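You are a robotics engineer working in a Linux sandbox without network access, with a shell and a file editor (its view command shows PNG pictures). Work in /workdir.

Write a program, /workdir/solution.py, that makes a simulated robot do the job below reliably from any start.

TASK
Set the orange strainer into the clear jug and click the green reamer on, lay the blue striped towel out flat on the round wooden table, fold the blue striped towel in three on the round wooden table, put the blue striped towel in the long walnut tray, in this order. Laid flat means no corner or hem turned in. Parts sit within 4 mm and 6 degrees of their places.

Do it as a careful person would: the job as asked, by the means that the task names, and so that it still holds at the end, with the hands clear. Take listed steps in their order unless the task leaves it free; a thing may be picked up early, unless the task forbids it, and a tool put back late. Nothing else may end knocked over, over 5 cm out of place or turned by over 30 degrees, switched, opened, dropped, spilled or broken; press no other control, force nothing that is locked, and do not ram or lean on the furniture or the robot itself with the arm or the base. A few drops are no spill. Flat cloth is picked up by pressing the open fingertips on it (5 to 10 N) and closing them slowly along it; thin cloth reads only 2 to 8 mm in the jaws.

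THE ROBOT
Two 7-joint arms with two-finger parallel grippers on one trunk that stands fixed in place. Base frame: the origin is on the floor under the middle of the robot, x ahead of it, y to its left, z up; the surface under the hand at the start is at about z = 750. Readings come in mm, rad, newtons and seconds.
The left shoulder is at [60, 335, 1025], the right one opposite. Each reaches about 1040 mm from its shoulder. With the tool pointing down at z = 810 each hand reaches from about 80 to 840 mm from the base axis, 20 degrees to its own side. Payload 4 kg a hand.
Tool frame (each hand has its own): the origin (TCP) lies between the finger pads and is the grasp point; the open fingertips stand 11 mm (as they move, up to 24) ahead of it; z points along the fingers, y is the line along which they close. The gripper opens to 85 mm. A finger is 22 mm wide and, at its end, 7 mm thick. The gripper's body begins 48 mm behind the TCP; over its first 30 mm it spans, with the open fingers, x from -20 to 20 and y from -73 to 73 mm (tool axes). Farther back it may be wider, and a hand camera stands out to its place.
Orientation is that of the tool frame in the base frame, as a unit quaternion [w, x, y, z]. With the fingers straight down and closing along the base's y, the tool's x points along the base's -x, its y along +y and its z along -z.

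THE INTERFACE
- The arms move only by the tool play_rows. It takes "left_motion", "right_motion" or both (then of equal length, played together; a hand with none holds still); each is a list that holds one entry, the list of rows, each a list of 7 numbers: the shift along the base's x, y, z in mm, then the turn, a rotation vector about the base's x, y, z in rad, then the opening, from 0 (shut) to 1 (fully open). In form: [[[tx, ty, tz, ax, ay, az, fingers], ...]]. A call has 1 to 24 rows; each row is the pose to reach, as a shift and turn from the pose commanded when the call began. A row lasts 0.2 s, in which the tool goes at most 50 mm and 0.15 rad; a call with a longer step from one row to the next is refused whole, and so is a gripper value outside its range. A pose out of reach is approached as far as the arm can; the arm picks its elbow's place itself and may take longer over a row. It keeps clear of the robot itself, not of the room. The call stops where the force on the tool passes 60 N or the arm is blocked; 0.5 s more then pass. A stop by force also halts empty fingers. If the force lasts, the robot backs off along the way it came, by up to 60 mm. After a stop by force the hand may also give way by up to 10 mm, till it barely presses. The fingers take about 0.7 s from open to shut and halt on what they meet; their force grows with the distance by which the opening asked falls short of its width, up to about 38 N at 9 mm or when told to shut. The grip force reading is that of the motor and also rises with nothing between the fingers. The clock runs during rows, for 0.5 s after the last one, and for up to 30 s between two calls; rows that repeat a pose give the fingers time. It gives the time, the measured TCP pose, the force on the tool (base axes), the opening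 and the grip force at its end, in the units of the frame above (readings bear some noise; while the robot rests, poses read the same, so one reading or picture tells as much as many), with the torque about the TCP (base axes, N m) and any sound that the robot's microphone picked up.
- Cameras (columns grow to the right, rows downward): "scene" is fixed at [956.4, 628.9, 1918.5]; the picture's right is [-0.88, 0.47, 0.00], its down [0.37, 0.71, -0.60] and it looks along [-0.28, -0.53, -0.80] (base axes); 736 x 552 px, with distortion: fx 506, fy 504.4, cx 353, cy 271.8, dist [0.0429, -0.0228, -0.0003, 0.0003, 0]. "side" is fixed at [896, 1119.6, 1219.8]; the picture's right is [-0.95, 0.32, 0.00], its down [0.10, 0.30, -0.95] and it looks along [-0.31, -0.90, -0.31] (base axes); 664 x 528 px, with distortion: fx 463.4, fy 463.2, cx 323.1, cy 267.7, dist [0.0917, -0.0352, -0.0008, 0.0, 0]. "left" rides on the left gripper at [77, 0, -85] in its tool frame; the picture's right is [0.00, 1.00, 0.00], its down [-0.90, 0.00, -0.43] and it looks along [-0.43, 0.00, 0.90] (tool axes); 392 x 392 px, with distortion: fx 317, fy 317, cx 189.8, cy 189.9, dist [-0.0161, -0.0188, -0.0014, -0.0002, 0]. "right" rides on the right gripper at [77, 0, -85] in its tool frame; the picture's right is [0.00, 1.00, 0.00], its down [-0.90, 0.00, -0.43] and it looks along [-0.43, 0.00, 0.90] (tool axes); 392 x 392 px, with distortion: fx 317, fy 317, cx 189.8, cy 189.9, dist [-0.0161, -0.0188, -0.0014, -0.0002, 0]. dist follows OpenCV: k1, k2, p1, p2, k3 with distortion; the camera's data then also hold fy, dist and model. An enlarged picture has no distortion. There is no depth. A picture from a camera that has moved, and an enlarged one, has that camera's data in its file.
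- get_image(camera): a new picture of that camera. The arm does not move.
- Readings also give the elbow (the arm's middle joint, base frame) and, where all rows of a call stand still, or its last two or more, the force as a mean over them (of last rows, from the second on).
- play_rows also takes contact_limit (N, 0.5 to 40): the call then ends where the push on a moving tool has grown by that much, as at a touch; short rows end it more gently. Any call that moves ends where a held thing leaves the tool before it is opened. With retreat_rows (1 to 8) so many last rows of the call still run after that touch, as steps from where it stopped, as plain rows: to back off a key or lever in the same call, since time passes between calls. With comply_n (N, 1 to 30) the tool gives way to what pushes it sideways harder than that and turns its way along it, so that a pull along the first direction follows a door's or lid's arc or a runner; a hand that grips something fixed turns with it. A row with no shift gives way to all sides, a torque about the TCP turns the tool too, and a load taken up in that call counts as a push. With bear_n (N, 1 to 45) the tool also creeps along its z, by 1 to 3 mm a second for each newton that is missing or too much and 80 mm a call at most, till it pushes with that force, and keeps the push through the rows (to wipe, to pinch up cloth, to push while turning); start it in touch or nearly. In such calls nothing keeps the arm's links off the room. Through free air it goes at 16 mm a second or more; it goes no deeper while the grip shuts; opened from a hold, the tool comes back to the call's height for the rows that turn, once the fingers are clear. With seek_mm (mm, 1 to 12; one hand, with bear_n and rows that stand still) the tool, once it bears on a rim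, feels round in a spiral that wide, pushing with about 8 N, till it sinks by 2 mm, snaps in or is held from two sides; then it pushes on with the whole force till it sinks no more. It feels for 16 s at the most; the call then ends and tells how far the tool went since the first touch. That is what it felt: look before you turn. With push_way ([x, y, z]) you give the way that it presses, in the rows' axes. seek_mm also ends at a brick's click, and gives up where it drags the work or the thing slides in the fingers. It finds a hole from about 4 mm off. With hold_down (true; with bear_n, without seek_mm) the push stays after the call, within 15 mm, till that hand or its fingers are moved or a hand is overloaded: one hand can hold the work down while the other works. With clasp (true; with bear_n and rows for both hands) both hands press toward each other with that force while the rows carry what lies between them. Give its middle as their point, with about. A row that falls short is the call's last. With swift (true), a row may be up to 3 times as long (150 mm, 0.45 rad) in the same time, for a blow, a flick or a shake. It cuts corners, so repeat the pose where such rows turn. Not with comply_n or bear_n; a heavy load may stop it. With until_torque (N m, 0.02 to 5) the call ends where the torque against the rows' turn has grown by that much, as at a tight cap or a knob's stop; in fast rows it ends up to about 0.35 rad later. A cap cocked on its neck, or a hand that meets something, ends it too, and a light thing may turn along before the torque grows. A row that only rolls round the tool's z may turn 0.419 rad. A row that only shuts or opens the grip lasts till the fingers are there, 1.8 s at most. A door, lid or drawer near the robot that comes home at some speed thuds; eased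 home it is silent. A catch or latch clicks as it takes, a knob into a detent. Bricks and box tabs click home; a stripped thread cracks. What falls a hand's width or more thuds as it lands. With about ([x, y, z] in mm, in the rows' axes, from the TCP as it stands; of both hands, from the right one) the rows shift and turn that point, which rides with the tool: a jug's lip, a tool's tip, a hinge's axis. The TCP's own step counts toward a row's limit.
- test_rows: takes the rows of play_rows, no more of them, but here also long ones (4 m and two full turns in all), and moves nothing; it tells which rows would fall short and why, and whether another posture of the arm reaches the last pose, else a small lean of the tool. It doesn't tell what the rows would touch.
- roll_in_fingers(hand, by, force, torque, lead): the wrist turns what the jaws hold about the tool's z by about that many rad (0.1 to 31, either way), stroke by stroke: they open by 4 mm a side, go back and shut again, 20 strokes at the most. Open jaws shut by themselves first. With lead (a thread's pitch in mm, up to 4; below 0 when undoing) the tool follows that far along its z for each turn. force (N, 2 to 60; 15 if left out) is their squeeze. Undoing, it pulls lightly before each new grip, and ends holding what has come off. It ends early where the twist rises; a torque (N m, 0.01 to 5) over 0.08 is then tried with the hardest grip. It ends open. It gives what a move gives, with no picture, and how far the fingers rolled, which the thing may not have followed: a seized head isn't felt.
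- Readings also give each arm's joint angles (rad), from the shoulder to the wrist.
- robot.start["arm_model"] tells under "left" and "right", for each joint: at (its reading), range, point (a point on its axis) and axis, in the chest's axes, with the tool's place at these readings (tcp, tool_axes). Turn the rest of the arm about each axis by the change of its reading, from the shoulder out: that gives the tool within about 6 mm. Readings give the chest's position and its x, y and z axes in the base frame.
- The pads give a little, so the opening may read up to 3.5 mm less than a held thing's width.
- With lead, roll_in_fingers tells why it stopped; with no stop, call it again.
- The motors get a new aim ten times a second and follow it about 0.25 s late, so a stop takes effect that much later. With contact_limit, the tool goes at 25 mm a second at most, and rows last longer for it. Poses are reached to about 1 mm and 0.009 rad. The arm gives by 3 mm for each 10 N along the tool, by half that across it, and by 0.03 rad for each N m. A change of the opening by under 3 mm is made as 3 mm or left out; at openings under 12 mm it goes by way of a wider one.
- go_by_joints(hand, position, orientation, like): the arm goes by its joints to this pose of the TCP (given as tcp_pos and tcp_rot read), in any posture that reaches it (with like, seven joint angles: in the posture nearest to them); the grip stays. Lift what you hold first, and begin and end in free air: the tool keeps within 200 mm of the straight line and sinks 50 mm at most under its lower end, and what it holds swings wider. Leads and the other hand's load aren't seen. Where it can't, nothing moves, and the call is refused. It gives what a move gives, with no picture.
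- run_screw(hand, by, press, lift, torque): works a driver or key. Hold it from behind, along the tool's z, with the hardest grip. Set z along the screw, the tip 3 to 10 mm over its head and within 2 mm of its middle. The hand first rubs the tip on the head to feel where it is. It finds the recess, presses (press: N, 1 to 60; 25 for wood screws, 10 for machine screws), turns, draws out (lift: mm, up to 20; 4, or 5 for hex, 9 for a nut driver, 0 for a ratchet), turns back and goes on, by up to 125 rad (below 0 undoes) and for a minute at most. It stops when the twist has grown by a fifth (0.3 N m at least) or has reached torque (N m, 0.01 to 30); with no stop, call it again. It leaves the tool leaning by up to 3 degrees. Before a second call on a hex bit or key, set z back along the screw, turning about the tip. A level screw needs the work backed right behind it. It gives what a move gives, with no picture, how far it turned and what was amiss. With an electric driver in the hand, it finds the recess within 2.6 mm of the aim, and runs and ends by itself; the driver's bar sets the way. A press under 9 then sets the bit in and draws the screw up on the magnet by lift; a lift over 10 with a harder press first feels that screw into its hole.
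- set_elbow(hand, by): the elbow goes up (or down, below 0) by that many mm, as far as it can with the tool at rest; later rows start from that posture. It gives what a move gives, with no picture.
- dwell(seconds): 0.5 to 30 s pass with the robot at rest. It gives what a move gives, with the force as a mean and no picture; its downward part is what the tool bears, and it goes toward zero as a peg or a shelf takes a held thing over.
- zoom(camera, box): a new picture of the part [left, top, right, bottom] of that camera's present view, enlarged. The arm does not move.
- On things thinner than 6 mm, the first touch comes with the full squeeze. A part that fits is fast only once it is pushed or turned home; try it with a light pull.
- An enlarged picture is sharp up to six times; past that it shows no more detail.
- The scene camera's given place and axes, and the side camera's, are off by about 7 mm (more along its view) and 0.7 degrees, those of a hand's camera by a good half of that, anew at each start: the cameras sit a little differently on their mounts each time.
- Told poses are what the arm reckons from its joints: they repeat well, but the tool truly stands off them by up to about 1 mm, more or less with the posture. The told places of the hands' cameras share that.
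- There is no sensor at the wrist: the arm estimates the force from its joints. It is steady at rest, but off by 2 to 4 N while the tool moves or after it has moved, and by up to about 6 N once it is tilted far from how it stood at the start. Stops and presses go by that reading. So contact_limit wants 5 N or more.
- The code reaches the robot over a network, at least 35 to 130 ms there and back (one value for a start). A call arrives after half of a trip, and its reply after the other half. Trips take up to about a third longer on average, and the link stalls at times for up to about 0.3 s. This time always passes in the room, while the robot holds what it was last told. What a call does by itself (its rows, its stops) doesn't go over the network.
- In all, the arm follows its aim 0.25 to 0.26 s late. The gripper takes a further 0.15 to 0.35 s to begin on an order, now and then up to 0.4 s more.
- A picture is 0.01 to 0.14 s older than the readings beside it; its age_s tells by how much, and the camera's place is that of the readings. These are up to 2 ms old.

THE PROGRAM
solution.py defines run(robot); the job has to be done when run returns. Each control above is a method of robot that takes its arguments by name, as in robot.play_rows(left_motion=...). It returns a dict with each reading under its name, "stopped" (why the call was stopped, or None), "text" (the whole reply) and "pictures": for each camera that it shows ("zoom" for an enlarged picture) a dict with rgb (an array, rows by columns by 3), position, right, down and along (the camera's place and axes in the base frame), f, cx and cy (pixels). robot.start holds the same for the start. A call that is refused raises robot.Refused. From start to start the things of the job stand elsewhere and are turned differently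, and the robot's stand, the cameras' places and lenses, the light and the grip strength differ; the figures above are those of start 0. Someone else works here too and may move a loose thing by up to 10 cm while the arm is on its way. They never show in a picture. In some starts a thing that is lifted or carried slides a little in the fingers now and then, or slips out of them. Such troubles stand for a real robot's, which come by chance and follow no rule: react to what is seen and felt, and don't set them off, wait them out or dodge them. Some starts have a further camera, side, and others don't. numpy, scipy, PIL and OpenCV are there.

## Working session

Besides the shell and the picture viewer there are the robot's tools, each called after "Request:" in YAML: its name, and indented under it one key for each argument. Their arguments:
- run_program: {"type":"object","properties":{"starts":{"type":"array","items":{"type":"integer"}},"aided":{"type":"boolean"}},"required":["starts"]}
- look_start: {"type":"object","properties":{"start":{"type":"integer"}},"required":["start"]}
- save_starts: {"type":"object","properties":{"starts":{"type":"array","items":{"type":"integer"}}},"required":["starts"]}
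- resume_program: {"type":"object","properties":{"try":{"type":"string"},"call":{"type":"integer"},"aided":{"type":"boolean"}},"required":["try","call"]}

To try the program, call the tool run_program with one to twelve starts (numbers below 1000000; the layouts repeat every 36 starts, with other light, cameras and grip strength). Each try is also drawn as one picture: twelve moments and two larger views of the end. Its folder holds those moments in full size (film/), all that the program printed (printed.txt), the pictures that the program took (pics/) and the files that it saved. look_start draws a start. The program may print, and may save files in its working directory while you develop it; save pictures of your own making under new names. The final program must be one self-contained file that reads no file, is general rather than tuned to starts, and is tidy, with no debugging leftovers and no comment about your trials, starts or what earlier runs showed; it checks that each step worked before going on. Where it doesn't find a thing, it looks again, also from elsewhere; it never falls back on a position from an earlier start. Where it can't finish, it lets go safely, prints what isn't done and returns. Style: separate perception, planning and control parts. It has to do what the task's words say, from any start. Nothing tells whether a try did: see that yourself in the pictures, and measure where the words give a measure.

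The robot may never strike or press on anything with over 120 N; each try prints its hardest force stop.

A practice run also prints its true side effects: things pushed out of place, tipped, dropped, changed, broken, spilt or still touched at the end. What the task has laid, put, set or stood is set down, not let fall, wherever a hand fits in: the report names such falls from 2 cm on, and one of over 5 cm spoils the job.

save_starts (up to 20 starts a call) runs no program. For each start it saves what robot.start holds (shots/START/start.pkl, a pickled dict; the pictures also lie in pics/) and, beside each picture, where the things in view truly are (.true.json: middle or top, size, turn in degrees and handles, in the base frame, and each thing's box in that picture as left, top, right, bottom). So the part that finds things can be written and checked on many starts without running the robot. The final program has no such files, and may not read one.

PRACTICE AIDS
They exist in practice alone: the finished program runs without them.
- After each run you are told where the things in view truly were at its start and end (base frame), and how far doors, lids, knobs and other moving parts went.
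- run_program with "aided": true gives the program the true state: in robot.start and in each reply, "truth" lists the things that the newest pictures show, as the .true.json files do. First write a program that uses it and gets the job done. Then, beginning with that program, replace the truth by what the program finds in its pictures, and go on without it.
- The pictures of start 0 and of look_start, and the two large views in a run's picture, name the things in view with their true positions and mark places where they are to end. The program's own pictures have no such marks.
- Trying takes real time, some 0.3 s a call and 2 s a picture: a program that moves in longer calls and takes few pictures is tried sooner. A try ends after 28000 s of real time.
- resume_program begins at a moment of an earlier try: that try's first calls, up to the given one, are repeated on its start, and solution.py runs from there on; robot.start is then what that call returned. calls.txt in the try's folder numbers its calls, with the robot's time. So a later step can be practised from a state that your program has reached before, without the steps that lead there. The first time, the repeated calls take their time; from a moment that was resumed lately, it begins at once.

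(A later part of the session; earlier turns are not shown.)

```bash
cd /workdir && ls && wc -l src/*.py && cat src/00_head.py src/22_towel.py
```

```text
__pycache__
dev
pics
runs
shots
solution.py
src
src_bak_1815
src_bak_1915
src_bak_2035
src_bak_2325
start0
tools
view
  115 src/00_head.py
  113 src/20_camera.py
  190 src/21_things.py
  208 src/22_towel.py
  293 src/30_planning.py
  161 src/40_control.py
  121 src/50_base.py
  250 src/52_press.py
  431 src/54_towel.py
 1882 total
"""Assemble the citrus press, then flatten the striped towel, fold it in three and put it in the tray.

The file has four parts: perception (pictures to places and shapes), planning (places to hand
poses and paths), control (paths to robot calls) and the task steps, which join them.
Lengths are in mm and angles in degrees, in the robot's base frame.
"""
import re
from contextlib import contextmanager, suppress
from dataclasses import dataclass, replace
from functools import partial
from itertools import permutations

import cv2
import numpy as np
from scipy.ndimage import gaussian_filter1d, map_coordinates
from scipy.optimize import least_squares
from scipy.signal import fftconvolve
from scipy.spatial.distance import cdist
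from scipy.spatial.transform import Rotation

HANDS = ("left", "right")
OTHER = {"left": "right", "right": "left"}
SIDE = {"left": 1, "right": -1}
UP = np.array([0.0, 0.0, 1.0])

# Sizes of the things.
TABLE_Z, TABLE_RADIUS = 750.0, 505.0
TOWEL_LENGTH, TOWEL_WIDTH, CLOTH_THICKNESS = 450.0, 300.0, 2.5
TOWEL_AREA, THIRD = TOWEL_LENGTH * TOWEL_WIDTH, TOWEL_LENGTH / 3
TRAYS = {"press tray": dict(size=(180.0, 180.0), height=12.0, wall=4.0),
         "walnut tray": dict(size=(370.0, 220.0), height=25.0, wall=5.0)}

# Sizes of a hand, in its tool frame.
FULL_OPENING = 85.0
FINGERTIP = 24.0
WRIST = 309.6
CAMERA_PLACE = np.array([77.0, 0.0, -85.0])
CAMERA_AXIS = np.array([-0.43, 0.0, 0.903])


class StepFailed(Exception):
    """A step did not go as planned; it may be tried anew after a fresh look."""


class NoWay(StepFailed):
    """No pose serves for a step, which therefore was not begun."""


class Slipped(StepFailed):
    """What a hand held has left it."""


def vec(*values):
    return np.array(values, float)


def norm(v):
    return np.linalg.norm(v, axis=-1)


def unit(v):
    return np.asarray(v, float) / max(norm(v), 1e-9)


def direction(angle):
    return np.stack([np.cos(np.radians(angle)), np.sin(np.radians(angle))], axis=-1)


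def angle_of(v):
    return np.degrees(np.arctan2(v[..., 1], v[..., 0]))


def left_of(v):
    return np.stack([-v[..., 1], v[..., 0]], axis=-1)


def wrap(angle, period=360.0):
    return (angle + period / 2) % period - period / 2


def at_height(place, z):
    return vec(place[0], place[1], z)


@dataclass
class Block:
    """An upright prism with rounded corners. With a wall it is a tray, whose floor is as thick as that wall."""
    centre: np.ndarray
    size: tuple
    angle: float
    top: float
    rounding: float = 15.0
    wall: float = 0.0

    @staticmethod
    def cylinder(centre, radius, top):
        return Block(np.asarray(centre[:2], float), (2 * radius, 2 * radius), 0.0, top, radius)

    def local(self, points):
        axis, offset = direction(self.angle), points[..., :2] - self.centre
        return np.stack([offset @ axis, offset @ left_of(axis)], axis=-1)

    def gap_in_plan(self, points):
        """Distance of points from the footprint, below zero inside it."""
        excess = np.abs(self.local(points)) - (np.array(self.size) / 2 - self.rounding)
        return norm(np.maximum(excess, 0)) + np.minimum(excess.max(axis=-1), 0) - self.rounding

    def gap(self, points):
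        """Distance of points from the prism or, of a tray, from its wall."""
        aside, above = self.gap_in_plan(points), points[..., 2] - self.top
        if self.wall:
            aside = np.maximum(aside, -aside - self.wall)
        return np.hypot(np.maximum(aside, 0), np.maximum(above, 0)) + np.minimum(np.maximum(aside, above), 0)


# ---------------------------------------------------------------- the towel

def blueness(image):
    red, blue = blur(image[..., 0], 0.8), blur(image[..., 2], 0.8)
    return (blue - red) / (blue + red + 20)


def towel_mask(image, shown, on_wood, cell):
    """Cells with towel in one top view: its blue stripes, and what is pale on the wood right beside them."""
    tone = blueness(image)
    blue = (tone > 0.17) & (image[..., 2] > 60) & shown
    blue = cv2.morphologyEx(blue.astype(np.uint8), cv2.MORPH_OPEN, np.ones((3, 3), np.uint8)) > 0
    away = distance_to(blue) * cell
    between = distance_to(away > 12) * cell > 12
    stripes, around = between & (away > 3), shown & (away > 20) & (away < 60)
    if stripes.sum() * cell ** 2 < 200 or not around.any():
        return np.zeros_like(blue)
    white, wood = np.median(tone[stripes]), np.percentile(tone[around], 35)
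    bright = image.mean(axis=2) > 0.5 * np.median(image[stripes])
    pale = (tone > (white + wood) / 2) & bright & (away < 14) & on_wood
    return blue | between | pale


@dataclass
class Corner:
    """A convex corner of the towel's outline; its short hem is to the left of `inward` if `hem_side` is 1."""
    place: np.ndarray
    inward: np.ndarray
    hem_side: int
    hemmed: bool
    turning: float
    index: int

    def heading(self, from_hem):
        """The direction at an angle from the short hem, counted over the cloth."""
        return float(angle_of(self.inward)) + self.hem_side * (45 - from_hem)


@dataclass
class Hem:
    """A stretch of the outline that runs across the stripes; seen from inside, `left` is its left end."""
    left: np.ndarray
    right: np.ndarray
    inward_left: np.ndarray
    inward_right: np.ndarray
    length: float
    square_ends: int

    @property
    def middle(self):
        return (self.left + self.right) / 2

    @property
    def inward(self):
        return unit(self.inward_left + self.inward_right)


class TowelShape:
    """The towel as it lies, from the outline that all given views agree on."""

    def __init__(self, views, centre, z, pale_tray):
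        self.grid = Grid(np.asarray(centre, float), 450.0, 1.0, z)
        on_wood = pale_tray.gap_in_plan(self.grid.places()) > 5
        drawn = [self.grid.draw(view) for view in views]
        shown = np.any([seen for _, seen in drawn], axis=0)
        agreed = np.all([towel_mask(image, seen, on_wood, 1.0) | ~seen for image, seen in drawn], axis=0)
        mask = blur(agreed & shown, 1.5) > 0.5
        mask = largest_patch(distance_to(distance_to(mask) > 7) > 7)
        if mask.sum() < 4000:
            raise StepFailed("the towel is not in view")
        contour = max(cv2.findContours(mask.astype(np.uint8), cv2.RETR_EXTERNAL, cv2.CHAIN_APPROX_NONE)[0], key=len)
        self.mask = cv2.drawContours(np.zeros(mask.shape, np.uint8), [contour], 0, 1, -1) > 0
        self.area = float(self.mask.sum())
        self.centre = self.grid.place(np.argwhere(self.mask).mean(axis=0))
        self.outline = even_outline(self.grid.place(contour[:, 0, ::-1]))
        self.cut = self.grid.sample(distance_to(~shown), self.outline) < 4
        inner = distance_to(~self.mask) > 5
        field = sum(gradient(blueness(image)) ** 2 * (seen & inner) for image, seen in drawn)
        self.stripes = blur(field.real, 9) + 1j * blur(field.imag, 9)
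        before = self.outline - np.roll(self.outline, 18, axis=0)
        self.turning = wrap(angle_of(np.roll(before, -18, axis=0)) - angle_of(before))
        self.corners = self._find_corners()

    def stripe_angle(self, places):
        return np.degrees(np.angle(self.grid.sample(self.stripes, np.atleast_2d(places)))) / 2 + 90

    def _stretch(self, index, first, last):
        return self.outline[(index + np.arange(min(first, last), max(first, last) + 1)) % len(self.outline)]

    def _find_corners(self):
        peaks = (self.turning > 36) & np.all([self.turning >= np.roll(self.turning, k) for k in range(-14, 15)], axis=0)
        return [self._describe_corner(index) for index in np.flatnonzero(peaks) if not self.cut[index]]

    def _describe_corner(self, index):
        place = self.outline[index]
        sides = [fit_line(self._stretch(index, 8 * sign, 45 * sign), place) for sign in (1, -1)]
        (p, u, rough_u), (q, v, rough_v) = sides
        spread = float((angle_of(v) - angle_of(u)) % 360)
        if 50 < spread < 130:
            crossing = p + u * np.linalg.solve(np.column_stack([u, -v]), q - p)[0]
            place = crossing if norm(crossing - place) < 8 else place
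        inward = direction(angle_of(u) + spread / 2)
        stripes = wrap(self.stripe_angle(place + 30 * inward)[0] - angle_of(inward), 180)
        hemmed = abs(spread - 90) < 15 and abs(abs(stripes) - 45) < 15 and max(rough_u, rough_v) < 1.5
        return Corner(place, inward, 1 if stripes < 0 else -1, hemmed, float(self.turning[index]), int(index))

    def _hem_between(self, first, second):
        run, chord = (second.index - first.index) % len(self.outline), norm(second.place - first.place)
        if not 110 < chord < TOWEL_WIDTH + 30 or run > chord + 150:
            return None
        points = self._stretch(first.index, 10, run - 10)
        tangents = (points[20:] - points[:-20]) / 20
        crossing = self.stripe_angle(points[10:-10] + 14 * left_of(tangents)) - angle_of(tangents)
        across = np.abs(wrap(crossing, 180)) > 62
        length = across.sum() + 40.0
        bulge = np.median(np.abs((points - first.place) @ left_of(second.place - first.place))) / chord
        if length < 0.7 * chord or bulge > 0.1 * chord or min(across[:10].mean(), across[-10:].mean()) < 0.5:
            return None
        return Hem(first.place, second.place, unit(left_of(tangents[0])), unit(left_of(tangents[-1])),
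                   min(max(length, chord), run), int(first.hemmed) + int(second.hemmed))

    def hems(self):
        """The longest stretches from corner to corner that run across the stripes, but for pleats in them."""
        found, used = [], set()
        pairs = sorted(permutations(self.corners, 2), key=lambda pair: -norm(pair[0].place - pair[1].place))
        for first, second in pairs:
            hem = None if first.index in used or second.index in used else self._hem_between(first, second)
            if hem:
                found.append(hem)
                run = (second.index - first.index) % len(self.outline)
                used |= set((first.index + np.arange(run + 1)) % len(self.outline))
        return found

    def rectangle(self):
        """The smallest rectangle round the towel; its first side is the one along the stripes."""
        centre, size, angle = cv2.minAreaRect(self.outline.astype(np.float32))
        stripes = np.degrees(np.angle(self.stripes[self.mask].sum())) / 2 + 90
        if abs(wrap(angle - stripes, 180)) > 45:
            size, angle = size[::-1], angle + 90
        return Block(np.array(centre), size, wrap(angle, 180), self.grid.z, 0.0)

    def farthest_from(self, place):
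        """The outline's farthest point from a place, as a corner."""
        index = int(np.argmax(norm(self.outline - place[:2])))
        if self.cut[index]:
            raise StepFailed("the end of the towel is not in view")
        return self._describe_corner(index)


def ideal_corners(shape):
    """Where the four straight sides meet that fit the outline best, anticlockwise; None if there are no such sides."""
    box = shape.rectangle()
    local, lines = box.local(shape.outline), []
    for quarter in range(4):
        normal = direction(90.0 * quarter)
        depth, width = box.size[quarter % 2] / 2, box.size[1 - quarter % 2] / 2
        near = local[(local @ normal > depth - 45) & (np.abs(local @ left_of(normal)) < width - 30)]
        if len(near) < width:
            return None
        line = np.polyfit(near @ left_of(normal), near @ normal, 1)
        for _ in range(3):
            kept = near[near @ normal > np.polyval(line, near @ left_of(normal)) - 2]
            line = np.polyfit(kept @ left_of(normal), kept @ normal, 1)
        lines.append((normal - line[0] * left_of(normal), line[1]))
    corners = np.array([np.linalg.solve([a, b], [p, q]) for (a, p), (b, q) in zip(lines, lines[1:] + lines[:1])])
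    return box.centre + corners @ vec(direction(box.angle), direction(box.angle + 90))


def is_nearly_flat(shape, most_gap=24.0):
    """Whether the outline's sides have their full lengths, and it nowhere stays inside of them by more than a gap."""
    corners = ideal_corners(shape)
    if corners is None or shape.cut.any():
        return False
    sides = np.roll(corners, -1, axis=0) - corners
    border = (corners + np.linspace(0, 1, 60)[:, None, None] * sides).reshape(-1, 2)
    return (cdist(border, shape.outline).min(axis=1).max() < most_gap
            and all(norm(sides) > vec(TOWEL_LENGTH, TOWEL_WIDTH, TOWEL_LENGTH, TOWEL_WIDTH) - 15))


def is_flat(shape):
    """Whether the outline is the whole rectangle; a corner that is turned in shows as a blunt one."""
    return is_nearly_flat(shape, 14.5) and sum(corner.turning > 54 for corner in shape.corners) >= 4


def is_folded(shape):
    length, width = shape.rectangle().size
    return (not shape.cut.any() and THIRD - 15 < length < THIRD + 32 and TOWEL_WIDTH - 28 < width < TOWEL_WIDTH + 32
            and shape.area > 0.78 * length * width)


def even_outline(points):
    """A closed outline, smoothed, anticlockwise and with a point at every mm."""
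    points = gaussian_filter1d(points, 1.5, axis=0, mode="wrap")
    if np.sum(left_of(points) * np.roll(points, -1, axis=0)) < 0:
        points = points[::-1]
    points = np.vstack([points, points[:1]])
    run = np.concatenate([[0], np.cumsum(norm(np.diff(points, axis=0)))])
    return np.stack([np.interp(np.arange(0, run[-1]), run, column) for column in points.T], axis=-1)


def fit_line(points, origin):
    """Middle, direction away from the origin, and roughness of a row of points."""
    middle = points.mean(axis=0)
    along = np.linalg.svd(points - middle, full_matrices=False)[2][0]
    along = along if along @ (middle - origin) > 0 else -along
    return middle, along, float(np.std((points - middle) @ left_of(along)))
```

```bash
cd /workdir && cat src/54_towel.py
```

```text
PINCH_OPENING, PINCH_FORCE, PINCH_INSET = 46.0, 7.0, 20.0
HEM_BITE, HEM_BITE_INSET = 36.0, 14.0
GATHERED_OPENING, RELEASE_OPENING = 13.0, 62.0
DIAGONAL = float(np.hypot(TOWEL_LENGTH, TOWEL_WIDTH))
DIAGONAL_ANGLE = float(np.degrees(np.arctan2(TOWEL_LENGTH, TOWEL_WIDTH)))  # from a short hem
HEM_SPAN = TOWEL_WIDTH - 2 * PINCH_INSET
HANGING_LENGTH = TOWEL_LENGTH - PINCH_INSET - PINCH_OPENING / 2  # of the cloth below fingers that hold a short hem
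HEM_RELEASE_HEIGHT, HEM_LEAN = 9.0, 50.0
LAYING_SKEW = 2.5  # by which the hanging towel turns clockwise as it is laid
TOWEL_STEPS = ["lay the towel out flat", "fold the towel in three", "put the towel in the tray"]
STRIP_OPENING, STRIP_INSET, STRIP_STAGES = 70.0, 33.0, (46.0, 22.0)


class TowelWork:
    """Flattens, folds and stows the towel."""

    def __init__(self, place):
        self.place, self.arms, self.planner = place, place.arms, place.planner
        self.lane = choose_lane(place.table_centre, self.planner.obstacles.values())
        self.expected, self.let_go_at = self.lane.at(200), None
        self.to_diagonal = {}  # for each hand, the angle from its heading to the diagonal from the corner it holds
        self.done, self.was_flat, self.near_misses = 0, False, 0
        self.vain_tries, self.touch_ups, self.loosened_to = 0, [], None

    # ---------------------------------------------------------------- looking

    def shape_in(self, views, target):
        return TowelShape(views, target, self.planner.surface(target) + 2, self.planner.obstacles["press tray"])

    def observe(self):
        """The towel's shape from two slants, so that no glare hides a hem."""
        target, back = self.expected, at_height(self.lane.axis, 0)
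        for distance in (560, 640, 640):
            views = [self.place.look("right", target - back * shift, distance, self.lane.angle, slant)
                     for shift, slant in ((0, 0), (60, 16))]
            shape = self.shape_in(views, target)
            if not shape.cut.any():
                break
            target = at_height((shape.centre + shape.outline[shape.cut].mean(axis=0)) / 2, TABLE_Z)
        return shape

    def observe_near(self, hand, target):
        """The part of the towel round a target, seen by one hand while the other holds on."""
        views = [self.place.look(hand, target, 300, self.planner.bearing(hand, target), slant) for slant in (-6, 14)]
        return self.shape_in(views, target)

    # ---------------------------------------------------------------- gripping and letting go

    def pinch(self, grips, stages=(GATHERED_OPENING,)):
        """Presses the open fingertips on the cloth, shuts them by stages and lifts the cloth a little."""
        self.place.travel({hand: altered(grip, (0, 0, 28)) for hand, grip in grips.items()})
        self.arms.press_down(grips, PINCH_FORCE)
        for opening in stages:
            self.arms.set_opening(grips, opening)
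            excess = {hand: self.arms.force(hand)[2] - PINCH_FORCE * (opening != stages[-1]) for hand in grips}
            self.arms.move({hand: altered(self.arms.pose[hand], (0, 0, 0.5 * GIVE * excess[hand])) for hand in grips})
        self.arms.set_opening(grips, 0.0)
        self.arms.shift(grips, (0, 0, 25), SLOW)
        if not all(self.arms.holds(hand) for hand in grips):
            raise StepFailed("a pinch missed the cloth")

    def let_go(self, hands, height=6.0):
        """Lowers what the hands hold to just over the table, opens them and draws them back off it."""
        z = max(self.planner.surface(self.arms.pose[hand]) for hand in hands) + height
        low = {hand: fingertips_at(self.arms.pose[hand], z) for hand in hands}
        self.arms.move(low, SLOW)
        opened = {hand: altered(pose, opening=RELEASE_OPENING) for hand, pose in low.items()}
        raised = {hand: max(pose, fingertips_at(pose, z), key=lambda p: p[HEIGHT]) for hand, pose in opened.items()}
        self.arms.move(raised, rest=4)
        self.arms.move({hand: altered(pose, 25 * UP - 35 * tool_axes(pose)[:, 2]) for hand, pose in raised.items()}, 20)
        self.let_go_at = np.mean([pose[:2] for pose in low.values()], axis=0)

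    def pinch_corner(self, hand, corner, best=None):
        """Pinches a corner across its short hem, of the two ways round rather that nearer to the heading `best`.

        With none given, it is the way that lets the wrist hold the diagonal toward the other hand.
        """
        across = near_axis(corner.heading(0), 15)
        best = corner.heading(90) + 90 * SIDE[hand] if best is None else best
        grip = self.place.choose(hand, self.planner.presses(
            hand, corner.place + PINCH_INSET * np.sqrt(2) * corner.inward, PINCH_OPENING,
            lambda yaw: across(yaw) + 2.0 * (np.abs(wrap(yaw - best)) > 90)))
        self.pinch({hand: grip})
        self.to_diagonal[hand] = corner.heading(DIAGONAL_ANGLE) - grip[YAW]

    def hem_grips(self, hem):
        """Pinches at the two ends of a hem that close across it, the left hand's at the end more to the left."""
        along = unit(hem.right - hem.left)
        ends = [(hem.left, along, hem.inward_left), (hem.right, -along, hem.inward_right)]
        ends.sort(key=lambda end: -end[0] @ left_of(self.lane.axis))
        choices = {}
        for hand, (corner, along, inward) in zip(HANDS, ends):
            across = near_axis(angle_of(left_of(unit(inward + 0.25 * along))), 25)
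            choices[hand] = self.planner.presses(
                hand, corner + PINCH_INSET * (along + inward), PINCH_OPENING,
                lambda yaw: across(yaw) + (hand == "left") * (direction(yaw) @ along < 0))
        return self.planner.best_pair(choices)

    def held_line(self):
        return (self.arms.pose["left"] - self.arms.pose["right"])[:2]

    def carry_between(self, stations, span, across, step=CARRY, to_line=None, lean=None):
        """Carries the cloth between both hands through stations, with the line between them turned to `across`.

        The fingers' faces come to lie along that line, or at the angles `to_line`, and may end with a given lean.
        """
        start, line = (self.arms.pose["left"] + self.arms.pose["right"])[PLACE] / 2, self.held_line()
        turn = wrap(across - angle_of(line))
        middles = [start + (stations[0] - start) * share for share in (0.25, 0.5, 0.75)] + list(stations)
        shares = [0.25, 0.5, 0.75] + [1.0] * len(stations)
        halves = [direction(angle_of(line) + share * turn) * (norm(line) + share * (span - norm(line))) / 2
                  for share in shares]
        waypoints = {}
        for hand in HANDS:
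            pose, inward = self.arms.pose[hand], across + 180 * (hand == "left")
            miss = inward - pose[YAW] - turn
            yaw = pose[YAW] + turn + (wrap(miss - to_line[hand]) if to_line else wrap(miss, 180))
            yaw = self.within_roll(hand, yaw, stations[-1][:2] + SIDE[hand] * halves[-1])
            waypoints[hand] = [altered(pose, SIDE[hand] * half, place=middle, yaw=pose[YAW] + share * (yaw - pose[YAW]))
                               for middle, half, share in zip(middles, halves, shares)]
        if lean is not None:
            ends = self.planner.best_pair({hand: self.planner.leaning(waypoints[hand][-1], lean) for hand in HANDS})
            waypoints = {hand: waypoints[hand][:-1] + [ends[hand]] for hand in HANDS}
        self.place.carry(waypoints, step, keep_end=lean is not None)

    def within_roll(self, hand, yaw, place):
        bearing = self.planner.bearing(hand, place)
        return float(np.clip(yaw, bearing - 115, bearing + 115))

    # ---------------------------------------------------------------- laying flat

    def loosen(self, hem):
        """Pulls a heap long by the middle of a hem. What look like its corners may be folds; those that trail are real."""
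        end = self.lane.at(538 if hem.inward @ self.lane.axis < 0 else 0, -5, 25)
        if norm(end[:2] - hem.middle) < 150:
            raise NoWay("there is no room to pull the heap long")
        self.pinch({"right": self.place.choose("right", self.planner.presses(
            "right", hem.middle + HEM_BITE_INSET * hem.inward, HEM_BITE, near_axis(angle_of(hem.inward), 15)))})
        pose = self.arms.pose["right"]
        self.place.carry({"right": [altered(pose, place=0.6 * pose[PLACE] + 0.4 * end + 60 * UP),
                                    altered(pose, place=end)]}, 20)
        self.let_go(["right"])
        self.expected, self.loosened_to = self.lane.at(260), end[:2]

    def take_any_corner(self, shape):
        """Pinches the best of the corners that the right hand reaches; one that was just held comes last."""
        def merit(corner):
            just_held = self.let_go_at is not None and norm(corner.place - self.let_go_at) < 120
            return norm(corner.place - shape.centre) + 60 * corner.hemmed - 300 * just_held

        for corner in sorted(shape.corners, key=merit, reverse=True):
            with suppress(NoWay):
                return self.pinch_corner("right", corner)
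        raise StepFailed("no corner of the towel is in reach")

    def draw_out(self):
        """Hangs the towel from the right hand and drags it along the lane's diagonal; returns the way it trails."""
        top, *way = [self.lane.at(*station) for station in (
            (45, 140, DIAGONAL + 25), (120, 100, DIAGONAL - 50), (535, -125, 20))]
        pose, trail = self.arms.pose["right"], unit((top - way[-1])[:2])
        hanging = altered(pose, place=top, yaw=self.within_roll(
            "right", wrap(angle_of(trail) - self.to_diagonal["right"]), way[-1]))
        self.place.carry({"right": [altered(pose, place=(pose[PLACE] + top) / 2), hanging]})
        self.shake("right")
        self.place.carry({"right": [altered(hanging, place=station) for station in way]})
        return trail

    def shake(self, hand):
        pose = self.arms.pose[hand]
        strokes = [altered(pose, (0, 0, rise)) for rise in (-60, -60, 10, 10, -60, -60, 10, 10, 0)]
        self.arms.move({hand: strokes}, step=100, swift=True, rest=3)

    def find_opposite_corner(self):
        """Draws the towel out, and anew if need be, till the corner opposite the held one trails open."""
        for attempt in range(3):
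            trail, held = self.draw_out(), self.arms.pose["right"][:2]
            corner = self.observe_near("left", at_height(held + trail * 450, TABLE_Z)).farthest_from(held)
            if norm(corner.place - held) > 400 and (corner.hemmed or attempt == 2):
                return corner
            self.place.travel({"left": self.place.rest_pose("left")})
        raise StepFailed("the towel has not come open")

    def spread(self, most):
        """Draws the hands apart till the cloth between them is taut, and eases it again."""
        line = self.held_line()
        apart = unit(line) * max(most - norm(line), 1) / 2
        if self.arms.move({hand: altered(self.arms.pose[hand], SIDE[hand] * apart) for hand in HANDS},
                          step=5, contact_limit=5):
            return norm(self.held_line()) - 14
        return norm(self.held_line()) - 4

    def lay_doubled(self):
        """Lays the towel down doubled along the held diagonal, so that its two other corners lie open."""
        across = self.lane.angle + 90
        self.carry_between([self.lane.at(335, -15, 310)], norm(self.held_line()) - 5, across, to_line=self.to_diagonal)
        span = self.spread(490)
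        self.carry_between([self.lane.at(325, -15, 270), self.lane.at(50, -15, 25)], span, across,
                           to_line=self.to_diagonal)

    def find_other_end(self, hand, held):
        """The free corner of the short hem that runs outward from a held corner of the doubled towel."""
        expected = held + 270 * direction(self.lane.angle + SIDE[hand] * (90 - DIAGONAL_ANGLE))
        for corner in sorted(self.observe_near(hand, at_height(expected, TABLE_Z)).corners,
                             key=lambda corner: norm(corner.place - expected)):
            if 215 < norm(held - corner.place) < 320 and abs(wrap(corner.heading(0) - angle_of(held - corner.place))) < 25:
                return corner
        raise StepFailed("the other end of the short hem was not found")

    def open_from_heap(self, shape):
        """Goes from one corner to the opposite one, then to both ends of a short hem, and lays the towel out."""
        self.take_any_corner(shape)
        corner = self.find_opposite_corner()
        self.pinch_corner("left", corner)
        self.lay_doubled()
        free = "right" if corner.hem_side > 0 else "left"  # the other hand's short hem has come to lie on top
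        self.let_go([free])
        self.pinch_corner(free, self.find_other_end(free, self.arms.pose[OTHER[free]][:2]), self.lane.angle)
        self.lay_outward()

    def lay_hem(self, stations, way):
        span = np.clip(norm(self.held_line()), HEM_SPAN - 8, HEM_SPAN + 15)
        slope, end = np.tan(np.radians(LAYING_SKEW)), stations[-1][0]
        self.carry_between([self.lane.at(along, slope * (along - end), height) for along, height in stations], span,
                           self.lane.angle + 90 + LAYING_SKEW, lean=way * HEM_LEAN * self.lane.axis)
        self.let_go(HANDS, HEM_RELEASE_HEIGHT)
        self.touch_ups = [partial(self.pull_straight, way=-way), self.stroke_corner_out, self.stroke_corner_out]

    def lay_outward(self):
        """Hangs the towel from the held short hem over the lane's near end and lays it away from the robot."""
        hang, end = HANGING_LENGTH, HANGING_LENGTH + 42
        self.lay_hem([(20, hang + 45), (-20, hang + 25), (50, hang - 25), (260, 175), (end - 40, 50), (end, 38)], 1)

    def lay_inward(self):
        """Hangs the towel from the held short hem over the lane's far end and lays it toward the robot."""
        hang = HANGING_LENGTH
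        far = next(along for along in range(500, 0, -10) if all(self.planner.reaches(
            hand, self.lane.at(along, SIDE[hand] * HEM_SPAN / 2, hang + 25)) for hand in HANDS))
        end = np.clip(far - hang - 55, 5, 20)
        self.lay_hem([(far - 60, hang + 45), (far, hang + 25), (far - 70, hang - 25), (far - 280, 175),
                      (end + 40, 50), (end, 38)], -1)

    def slide(self, spots, stroke):
        """Presses on the cloth at a spot for each hand, and slides it along by a stroke."""
        ahead = stroke * (stroke @ self.lane.axis > 0)  # the hands lean as the farther end of the stroke demands
        choices = {hand: self.planner.presses(hand, spot + ahead, 20.0) for hand, spot in spots.items()}
        poses = self.planner.best_pair(choices) if len(spots) == 2 else {
            hand: self.planner.best(hand, choices[hand], self.place.rest_pose(OTHER[hand]))[0] for hand in spots}
        presses = {hand: altered(pose, -ahead) for hand, pose in poses.items()}
        self.place.travel({hand: altered(presses[hand], 40 * UP) if hand in spots else self.place.rest_pose(hand)
                           for hand in HANDS})
        self.arms.press_down(presses, 5)
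        self.arms.shift(spots, stroke, 8)
        self.arms.shift(spots, 40 * UP, 20)

    def pull_straight(self, shape, way):
        """Slides the towel under both hands by one short hem, which pulls out the ridges at the other."""
        outline = shape.rectangle()
        axis, (length, width) = direction(outline.angle), outline.size
        hem = outline.centre + way * (length / 2 - 24) * axis
        for inset, pull in ((25, 48), (50, 48), (50, 30)):
            with suppress(NoWay):
                return self.slide({hand: hem + SIDE[hand] * (width / 2 - inset) * left_of(axis) for hand in HANDS},
                                  way * pull * axis)
        raise NoWay("the hands do not reach the hem")

    def stroke_corner_out(self, shape):
        """Slides the corner that falls most short of its place out to that place."""
        if not is_nearly_flat(shape, 35.0):
            raise NoWay("more is amiss than a corner")
        corners = ideal_corners(shape)
        gaps = cdist(corners, shape.outline)
        worst = np.argmax(gaps.min(axis=1))
        ideal, actual = corners[worst], shape.outline[np.argmin(gaps[worst])]
        inward = unit(unit(corners[worst - 1] - ideal) + unit(corners[worst - 3] - ideal))
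        hand = "left" if (ideal - shape.centre) @ left_of(self.lane.axis) > 0 else "right"
        self.slide({hand: actual + 12 * inward}, ideal - actual - 2 * inward)

    def choose_hem(self, shape):
        """The best short hem that both hands can pinch, with those pinches; the one last held comes last.

        It has to lie open, unless it is the trailing end of a heap that was just pulled long.
        """
        def merit(hem):
            just_held = self.let_go_at is not None and norm(hem.middle - self.let_go_at) < 150
            return min(hem.length, TOWEL_WIDTH - 10) + 40 * hem.square_ends - 200 * just_held + 0.02 * hem.middle[0]

        least_square_ends = 0 if shape.area > 0.8 * TOWEL_AREA else 2
        for hem in sorted(shape.hems(), key=merit, reverse=True):
            lies_open = hem.length > TOWEL_WIDTH - 35 and hem.square_ends >= least_square_ends
            if lies_open or self.loosened_to is not None and norm(hem.middle - self.loosened_to) > 200:
                with suppress(NoWay):
                    return hem, self.hem_grips(hem)
        return None, None

    def take_hem(self, grips):
        """Pinches both ends of a hem and draws out the pleats between them."""
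        self.pinch(grips)
        self.loosened_to = None
        if norm(self.held_line()) < HEM_SPAN - 30:
            self.arms.shift(HANDS, (0, 0, 40), 20)
            if all(self.spread(HEM_SPAN - 10) < HEM_SPAN - 50 for _ in range(3)):
                raise StepFailed("what the hands hold is not one whole hem")

    def flatten_once(self, shape):
        """Does the next thing that opens the towel."""
        if shape.area > 0.87 * TOWEL_AREA:
            self.vain_tries = 0
            while self.touch_ups:
                with suppress(NoWay):
                    return self.touch_ups.pop(0)(shape)
        self.touch_ups = []
        hem, grips = self.choose_hem(shape) if self.vain_tries < 3 else (None, None)
        if hem:
            self.vain_tries += 1
            self.take_hem(grips)
            return self.lay_outward() if hem.inward @ self.lane.axis < 0 else self.lay_inward()
        self.vain_tries, self.loosened_to = 0, None
        if max(shape.rectangle().size) < 300:
            for hem in shape.hems():
                with suppress(NoWay):
                    return self.loosen(hem)
        self.vain_tries = 1
        return self.open_from_heap(shape)

    # ---------------------------------------------------------------- folding and stowing

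    def crease_grips(self, crease, axis, width):
        """Pinches across a crease, as near to its two ends as the hands get."""
        for inset in (PINCH_INSET, 32.0, 44.0):
            with suppress(NoWay):
                return self.planner.best_pair({hand: self.planner.presses(
                    hand, crease + SIDE[hand] * (width / 2 - inset) * left_of(axis), PINCH_OPENING,
                    near_axis(angle_of(axis) + 90, 20)) for hand in HANDS})
        raise NoWay("the hands do not reach the crease")

    def fold(self, outline):
        """Lifts the towel across its far third's crease and lays that crease on the near hem, in a zigzag."""
        axis, (length, width) = direction(outline.angle), outline.size
        crease = outline.centre + (length / 2 - THIRD) * axis
        self.pinch(self.crease_grips(crease, axis, width))
        arc = [(60, 80), (150, 110), (230, 70), (2 * THIRD - 23, 28)]
        self.carry_between([at_height(crease - back * axis, TABLE_Z + rise) for back, rise in arc],
                           norm(self.held_line()), outline.angle + 90, step=20)
        self.let_go(HANDS, 12.0)
        self.expected = at_height(outline.centre - THIRD * axis, TABLE_Z)

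    def stow(self, outline):
        """Hangs the folded towel from its left end and draws it in over the tray's near wall, which combs the layers."""
        end = left_of(direction(outline.angle))
        spot = outline.centre + (outline.size[1] / 2 - STRIP_INSET) * end
        self.pinch({"right": self.place.choose("right", self.planner.presses(
            "right", spot, STRIP_OPENING, lambda yaw: (wrap(yaw - outline.angle) / 8) ** 2))}, STRIP_STAGES)
        pose, hang = self.arms.pose["right"], TOWEL_WIDTH - STRIP_INSET - STRIP_OPENING / 2
        lifted = altered(pose, place=at_height(outline.centre + 30 * end, TABLE_Z + hang + 90))
        self.place.carry({"right": [altered(pose, (*(-30 * end), 110)), lifted]})
        tray = self.place.relocate_tray("walnut tray")
        axis, wall, last = direction(tray.angle), -tray.size[0] / 2, hang - TOWEL_WIDTH / 2 + 12
        stations = [(wall - 50, hang + 80), (wall - 50, hang + 10), (wall - 20, hang - 12), (wall + 50, hang - 55),
                    (wall + 165, hang - 140), (last - 25, 50), (last, 30)]
        way = [altered(pose, yaw=tray.angle - 90, place=at_height(tray.centre + along * axis, TABLE_Z + tray.wall + rise))
               for along, rise in stations]
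        way[-1] = self.place.choose("right", self.planner.leaning(way[-1], HEM_LEAN * axis))
        self.expected = at_height(tray.centre, TABLE_Z)
        self.place.carry({"right": way}, 24, keep_end=True)
        self.let_go(["right"], 10.0)

    # ---------------------------------------------------------------- recovering

    def put_down_what_is_held(self):
        """Takes empty hands away and lays whatever is still held on the lane."""
        for hand in HANDS:
            if not self.arms.holds(hand):
                self.arms.set_opening([hand], max(RELEASE_OPENING, self.arms.pose[hand][OPENING]))
                self.place.withdraw(hand)
        holding = [hand for hand in HANDS if self.arms.holds(hand)]
        if not holding:
            return
        if max(self.arms.pose[hand][HEIGHT] for hand in holding) > TABLE_Z + 60:
            half = min(norm(self.held_line()), 240) / 2 if len(holding) == 2 else 0
            self.place.carry({hand: [altered(self.arms.pose[hand], place=self.lane.at(along, SIDE[hand] * half, height))
                                     for along, height in ((40, 520), (330, 30))] for hand in holding})
        self.let_go(holding)

    # ---------------------------------------------------------------- the steps

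    def lies_free(self, shape, slack):
        """Whether the towel lies along the lane, on the table and clear of all things, but for a slack."""
        return (norm(shape.outline - self.place.table_centre).max() < TABLE_RADIUS + slack
                and abs(wrap(shape.rectangle().angle - self.lane.angle, 180)) < 20
                and all(block.gap_in_plan(shape.outline).min() > -slack for block in self.planner.obstacles.values()))

    def next_step(self):
        """Looks at the towel and does what is next; tells whether it was already stowed."""
        shape = self.observe()
        self.expected = self.lane.at(200)
        if self.done and is_folded(shape):
            if self.done == 2 and self.place.relocate_tray("walnut tray").gap_in_plan(shape.outline).max() < 0:
                self.done = 3
                return True
            if self.lies_free(shape, 20):
                self.done = 2
                self.stow(shape.rectangle())
                return False
        self.near_misses += is_nearly_flat(shape)
        if (is_flat(shape) or self.near_misses > 12 and is_nearly_flat(shape)) and self.lies_free(shape, 2):
            self.done, self.was_flat = 1, is_flat(shape)
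            with suppress(NoWay):
                self.fold(shape.rectangle())
                return False
        self.done = 0
        self.flatten_once(shape)
        return False

    def finish(self):
        """Does the three steps; returns those that are not done."""
        repeat_till_done(self.next_step, self.put_down_what_is_held, 30)
        return ["make sure that no corner was turned in"] * (self.done and not self.was_flat) + TOWEL_STEPS[self.done:]


def run(robot):
    place = Workplace(robot)
    try:
        place.survey()
    except StepFailed as failure:
        print(f"Nothing is done: {failure}.")
        return
    undone = PressWork(place).finish() + TowelWork(place).finish()
    for hand in HANDS:
        with suppress(StepFailed):
            place.withdraw(hand)
    print("Not done: " + "; ".join(undone) + "." if undone else "All steps are done.")
```

```bash
cd /workdir && cat src/40_control.py src/50_base.py
```

```text
# ======================================================================================
# Control
# ======================================================================================

FAST, CARRY, SLOW = 45.0, 32.0, 12.0  # mm in a row
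ROW_TURN, ROWS_IN_CALL = 8.0, 24
GIVE = 0.7  # mm by which the commanded pose must pass a surface for each newton
CLOTH_READING = 0.5
USUAL_POSTURE = [0.0, 0.5, 0.0, 1.6, 0.0, 1.0, 0.0]


class Arms:
    """Moves the hands, keeps their commanded poses and reads their senses."""

    def __init__(self, robot):
        self.robot, self.reading = robot, robot.start
        self.mount_error = {hand: np.zeros(6) for hand in HANDS}
        self.heard_click = False
        self.shoulders, self.pose = {}, {}
        chest, chest_axes = np.array(robot.start["chest position"]), np.array(robot.start["chest axes"])
        for hand in HANDS:
            model = robot.start["arm_model"][hand]
            self.shoulders[hand] = chest + np.array(model["point"][1]) @ chest_axes
            bearing = angle_of(np.array(self.reading[hand + "_tcp_pos"]) - self.shoulders[hand])
            roll = np.degrees(self.reading[hand + "_joint angles"][6]) * np.sign(model["axis"][6][2])
            self.pose[hand] = self.measured(hand, min(self.width(hand), FULL_OPENING), bearing + roll)

    def measured(self, hand, opening, near_yaw):
        return pose_from_reading(np.array(self.reading[hand + "_tcp_pos"]), self.reading[hand + "_tcp_rot"],
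                                 opening, near_yaw)

    def width(self, hand):
        return self.reading[hand + "_gripper_width"]

    def force(self, hand):
        return np.array(self.reading[hand + "_contact_force"])

    def _ask(self, control, **arguments):
        try:
            return getattr(self.robot, control)(**arguments)
        except self.robot.Refused as refusal:
            raise StepFailed(f"{control} was refused: {refusal}") from refusal

    def view(self, hand):
        picture = self._ask("get_image", camera=hand)["pictures"][hand]
        return View.from_picture(picture, self.width(hand)).remounted(self.mount_error[hand])

    def _rows(self, hand, poses):
        start = self.pose[hand]
        turns = Rotation.from_matrix(tool_axes(poses) @ tool_axes(start).T).as_rotvec()
        fingers = np.clip(poses[:, OPENING:] / FULL_OPENING, 0, 1)
        return [np.hstack([tool_centre(poses) - tool_centre(start), turns, fingers]).tolist()]

    def _play(self, paths, options):
        motions = {hand + "_motion": self._rows(hand, poses) for hand, poses in paths.items()}
        self.reading = self._ask("play_rows", **motions, **options)
        for sound in re.findall(r"\b(snap|pop)\b", self.reading["text"].partition("heard")[2]):
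            self.heard_click = sound == "snap"
        return self.reading["stopped"] or ""

    def _call(self, paths, options):
        """Plays up to one call's rows; tells whether they ended at a touch."""
        stopped = self._play(paths, options)
        fell_short, miss = "out of reach" in self.reading["text"], 0.0
        for hand, poses in paths.items():
            goal = poses[-1]
            actual = self.measured(hand, goal[OPENING], goal[YAW])
            miss = max(miss, norm(actual[:OPENING] - goal[:OPENING]))
            self.pose[hand] = actual if stopped or fell_short else goal.copy()
        if "left the tool" in stopped:
            raise Slipped("what was held has slipped")
        if stopped and "contact_limit" in options:
            return True
        if stopped or miss > (6 if fell_short else 20):
            raise StepFailed(stopped or "an arm fell short of its path")
        return False

    def follow(self, paths, step=FAST, rest=0, **options):
        """Follows paths that begin at the present poses; tells whether a touch ended them."""
        paths = {hand: np.vstack([path[1:]] + [path[-1:]] * rest)
                 for hand, path in subdivide(paths, step, ROW_TURN).items()}
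        count = len(next(iter(paths.values())))
        for rows in np.array_split(np.arange(count), -(-count // ROWS_IN_CALL)):
            if self._call({hand: path[rows] for hand, path in paths.items()}, options):
                return True
        return False

    def move(self, goals, step=FAST, **options):
        """Goes straight to a pose, or through a list of poses, with each of the given hands."""
        return self.follow({hand: np.vstack([self.pose[hand], goal]) for hand, goal in goals.items()},
                           step, **options)

    def shift(self, hands, shift, step=FAST, **options):
        return self.move({hand: altered(self.pose[hand], shift) for hand in hands}, step, **options)

    def set_opening(self, hands, opening):
        self.move({hand: altered(self.pose[hand], opening=opening) for hand in hands})

    def adopt_reading(self, hand):
        """Takes the measured pose of a hand in free air for its commanded one."""
        self.pose[hand] = self.measured(hand, self.pose[hand][OPENING], self.pose[hand][YAW])

    def press_down(self, goals, newtons):
        """Lowers the hands to goals on a surface and trims their heights till each presses that hard."""
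        free = {hand: self.force(hand)[2] for hand in goals}
        self.move({hand: altered(goal, (0, 0, -GIVE * newtons)) for hand, goal in goals.items()},
                  step=4, contact_limit=newtons + 4)
        for _ in range(3):
            missing = {hand: newtons - (self.force(hand)[2] - free[hand]) for hand in goals}
            trims = {hand: altered(self.pose[hand], (0, 0, -0.8 * GIVE * lack))
                     for hand, lack in missing.items() if not -5 < lack < 2.5}
            if not trims:
                return
            self.move(trims)

    def lower_to_touch(self, hand, goal, newtons):
        """Lowers a hand toward a goal till it sinks no more; returns the height that it got to."""
        height = np.inf
        while self.move({hand: goal}, step=2, contact_limit=newtons) and self.pose[hand][HEIGHT] < height - 1:
            height = self.pose[hand][HEIGHT]
        return self.measured(hand, 0, 0)[HEIGHT]

    def bear(self, hand, newtons, **seeking):
        """Pushes straight down that hard and eases off again; returns the height that the hand got to."""
        stopped = self._play({hand: np.tile(self.pose[hand], (12, 1))},
                             dict(bear_n=newtons, push_way=[0, 0, -1], **seeking))
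        self.adopt_reading(hand)
        if "left the tool" in stopped:
            raise Slipped("what was held has slipped")
        reached = self.pose[hand]
        if not stopped:
            self.pose[hand] = altered(reached, (0, 0, -GIVE * self.force(hand)[2]))
            self.move({hand: reached}, SLOW)
        return reached[HEIGHT]

    def raise_elbow(self, hand):
        """Brings an elbow that has drifted aside back over its arm, where the planner counts on it.

        An upper arm that would come to stand upright is left alone, for there the shoulder may swing right round.
        """
        planned = arm_joints(self.shoulders[hand], self.pose[hand][None])[0][0]
        ahead = (planned - self.shoulders[hand])[:2] @ unit(self.pose[hand][:2] - self.shoulders[hand][:2])
        sag = planned[2] - self.reading[hand + "_elbow"][2]
        if sag > 30 and ahead > 0.3 * UPPER_ARM:
            self.reading = self._ask("set_elbow", hand=hand, by=float(sag))

    def is_twisted(self, hand):
        """Whether the shoulder or the wrist has swung round to a posture in which the arm meets its joints' ends."""
        joints = np.degrees(self.reading[hand + "_joint angles"])
        return abs(joints[0]) > 110 or abs(joints[4]) > 90

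    def go_in_usual_posture(self, hand, pose):
        turn = np.roll(Rotation.from_matrix(tool_axes(pose)).as_quat(), 1)
        self.reading = self._ask("go_by_joints", hand=hand, position=tool_centre(pose).tolist(),
                                 orientation=turn.tolist(), like=USUAL_POSTURE)
        self.pose[hand] = self.measured(hand, self.pose[hand][OPENING], pose[YAW])

    def holds(self, hand):
        return self.pose[hand][OPENING] == 0 and self.width(hand) > CLOTH_READING


# ======================================================================================
# The task
# ======================================================================================

TRAVEL_HEIGHT = 170.0
MOST_FAILURES_IN_A_ROW = 7
SURVEY_TARGETS = [(600, 60), (600, -240), (600, -540), (800, -560), (800, -200), (800, 160),
                  (480, 300), (480, -50), (480, -400)]


def report(failure):
    print(f"A step failed: {failure}.")


def repeat_till_done(next_step, recover, most):
    """Calls `next_step` till it tells that all is done, and `recover` after each failure; tells whether it did."""
    failures_in_a_row = 0
    for _ in range(most):
        try:
            if next_step():
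                return True
            failures_in_a_row = 0
        except StepFailed as failure:
            report(failure)
            for _ in range(3):
                with suppress(StepFailed):
                    recover()
                    break
            failures_in_a_row += 1
            if failures_in_a_row == MOST_FAILURES_IN_A_ROW:
                break
    return False


class Workplace:
    """The robot with what it knows of the table and the things on it."""

    def __init__(self, robot):
        self.arms = Arms(robot)
        self.planner = Planner(self.arms.shoulders)
        self.table_centre = None

    def carry(self, waypoints, step=CARRY, keep_end=False):
        """Takes the hands through waypoints, leaning them as reach and clearance demand."""
        for hand in waypoints:
            self.arms.raise_elbow(hand)
        self.arms.follow(self.planner.paths(self.arms.pose, waypoints, step, keep_end), step)

    def travel(self, goals, height=TRAVEL_HEIGHT, step=FAST):
        """Takes the hands up, over all things and down to their goals; an empty arm that gets twisted begins anew."""
        empty, safe = [hand for hand in goals if not self.arms.holds(hand)], TABLE_Z + height
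        for last_try in (False, True):
            for hand in filter(self.arms.is_twisted, empty):
                self.untwist(hand)
            try:
                self.carry({hand: [altered(end, height=max(end[HEIGHT], safe)) for end in (self.arms.pose[hand], goal)]
                            + [goal] for hand, goal in goals.items()}, step, keep_end=True)
            except StepFailed:
                if last_try or not any(map(self.arms.is_twisted, empty)):
                    raise
            if not any(map(self.arms.is_twisted, empty)):
                return

    def rest_pose(self, hand):
        return make_pose(self.arms.shoulders[hand] + vec(430, 110 * SIDE[hand], -25), 0.0)

    def untwist(self, hand):
        """Lifts an empty hand clear and takes it to its rest by the joints."""
        rise = TABLE_Z + 250 - self.arms.pose[hand][HEIGHT]
        if rise > 0:
            with suppress(StepFailed):
                self.arms.shift([hand], rise * UP)
        self.arms.go_in_usual_posture(hand, self.rest_pose(hand))

    def withdraw(self, hand):
        self.travel({hand: self.rest_pose(hand)})

    def choose(self, hand, choices):
        return self.planner.best(hand, choices, self.arms.pose[OTHER[hand]])[0]

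    def look(self, hand, target, distance, heading, slant=0.0):
        """A view of a target; the other hand makes room unless it holds something."""
        other, goals = OTHER[hand], {}
        if not self.arms.holds(other) and norm(self.arms.pose[other] - self.rest_pose(other)) > 10:
            goals[other] = self.rest_pose(other)
        holding = self.arms.holds(hand)
        choices = self.planner.looks(target, distance, heading, slant, 0.0 if holding else FULL_OPENING)
        goals[hand] = self.planner.best(hand, choices, goals.get(other, self.arms.pose[other]))[0]
        self.travel(goals, *((0.0, CARRY) if holding else ()))
        return self.arms.view(hand)

    def survey(self):
        """Finds the table and its two trays, from ever more places till all are found."""
        for hand in HANDS:
            with suppress(StepFailed):
                self.untwist(hand)
        views = []
        for ahead, left in SURVEY_TARGETS:
            target = vec(ahead, left, TABLE_Z)
            try:
                views.append(self.look("right", target, 620, 0.7 * self.planner.bearing("right", target)))
                if len(views) >= 3:
                    self.table_centre = find_table(views, vec(700, 0))
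                    for name, tray in TRAYS.items():
                        self.planner.obstacles[name] = find_tray(views, self.table_centre, 450, **tray)
                    return
            except StepFailed as failure:
                report(failure)
        raise StepFailed("the table with its two trays was not found")

    def relocate_tray(self, name):
        """Looks where a tray is by now."""
        for distance, slant in ((480, 0), (620, 12), (620, 24)):
            known = at_height(self.planner.obstacles[name].centre, TABLE_Z)
            view = self.look("right", known, distance, self.planner.bearing("right", known), slant)
            with suppress(StepFailed):
                self.planner.obstacles[name] = find_tray([view], known, 150, **TRAYS[name])
                return self.planner.obstacles[name]
        raise StepFailed(f"the {name} was not found")
```

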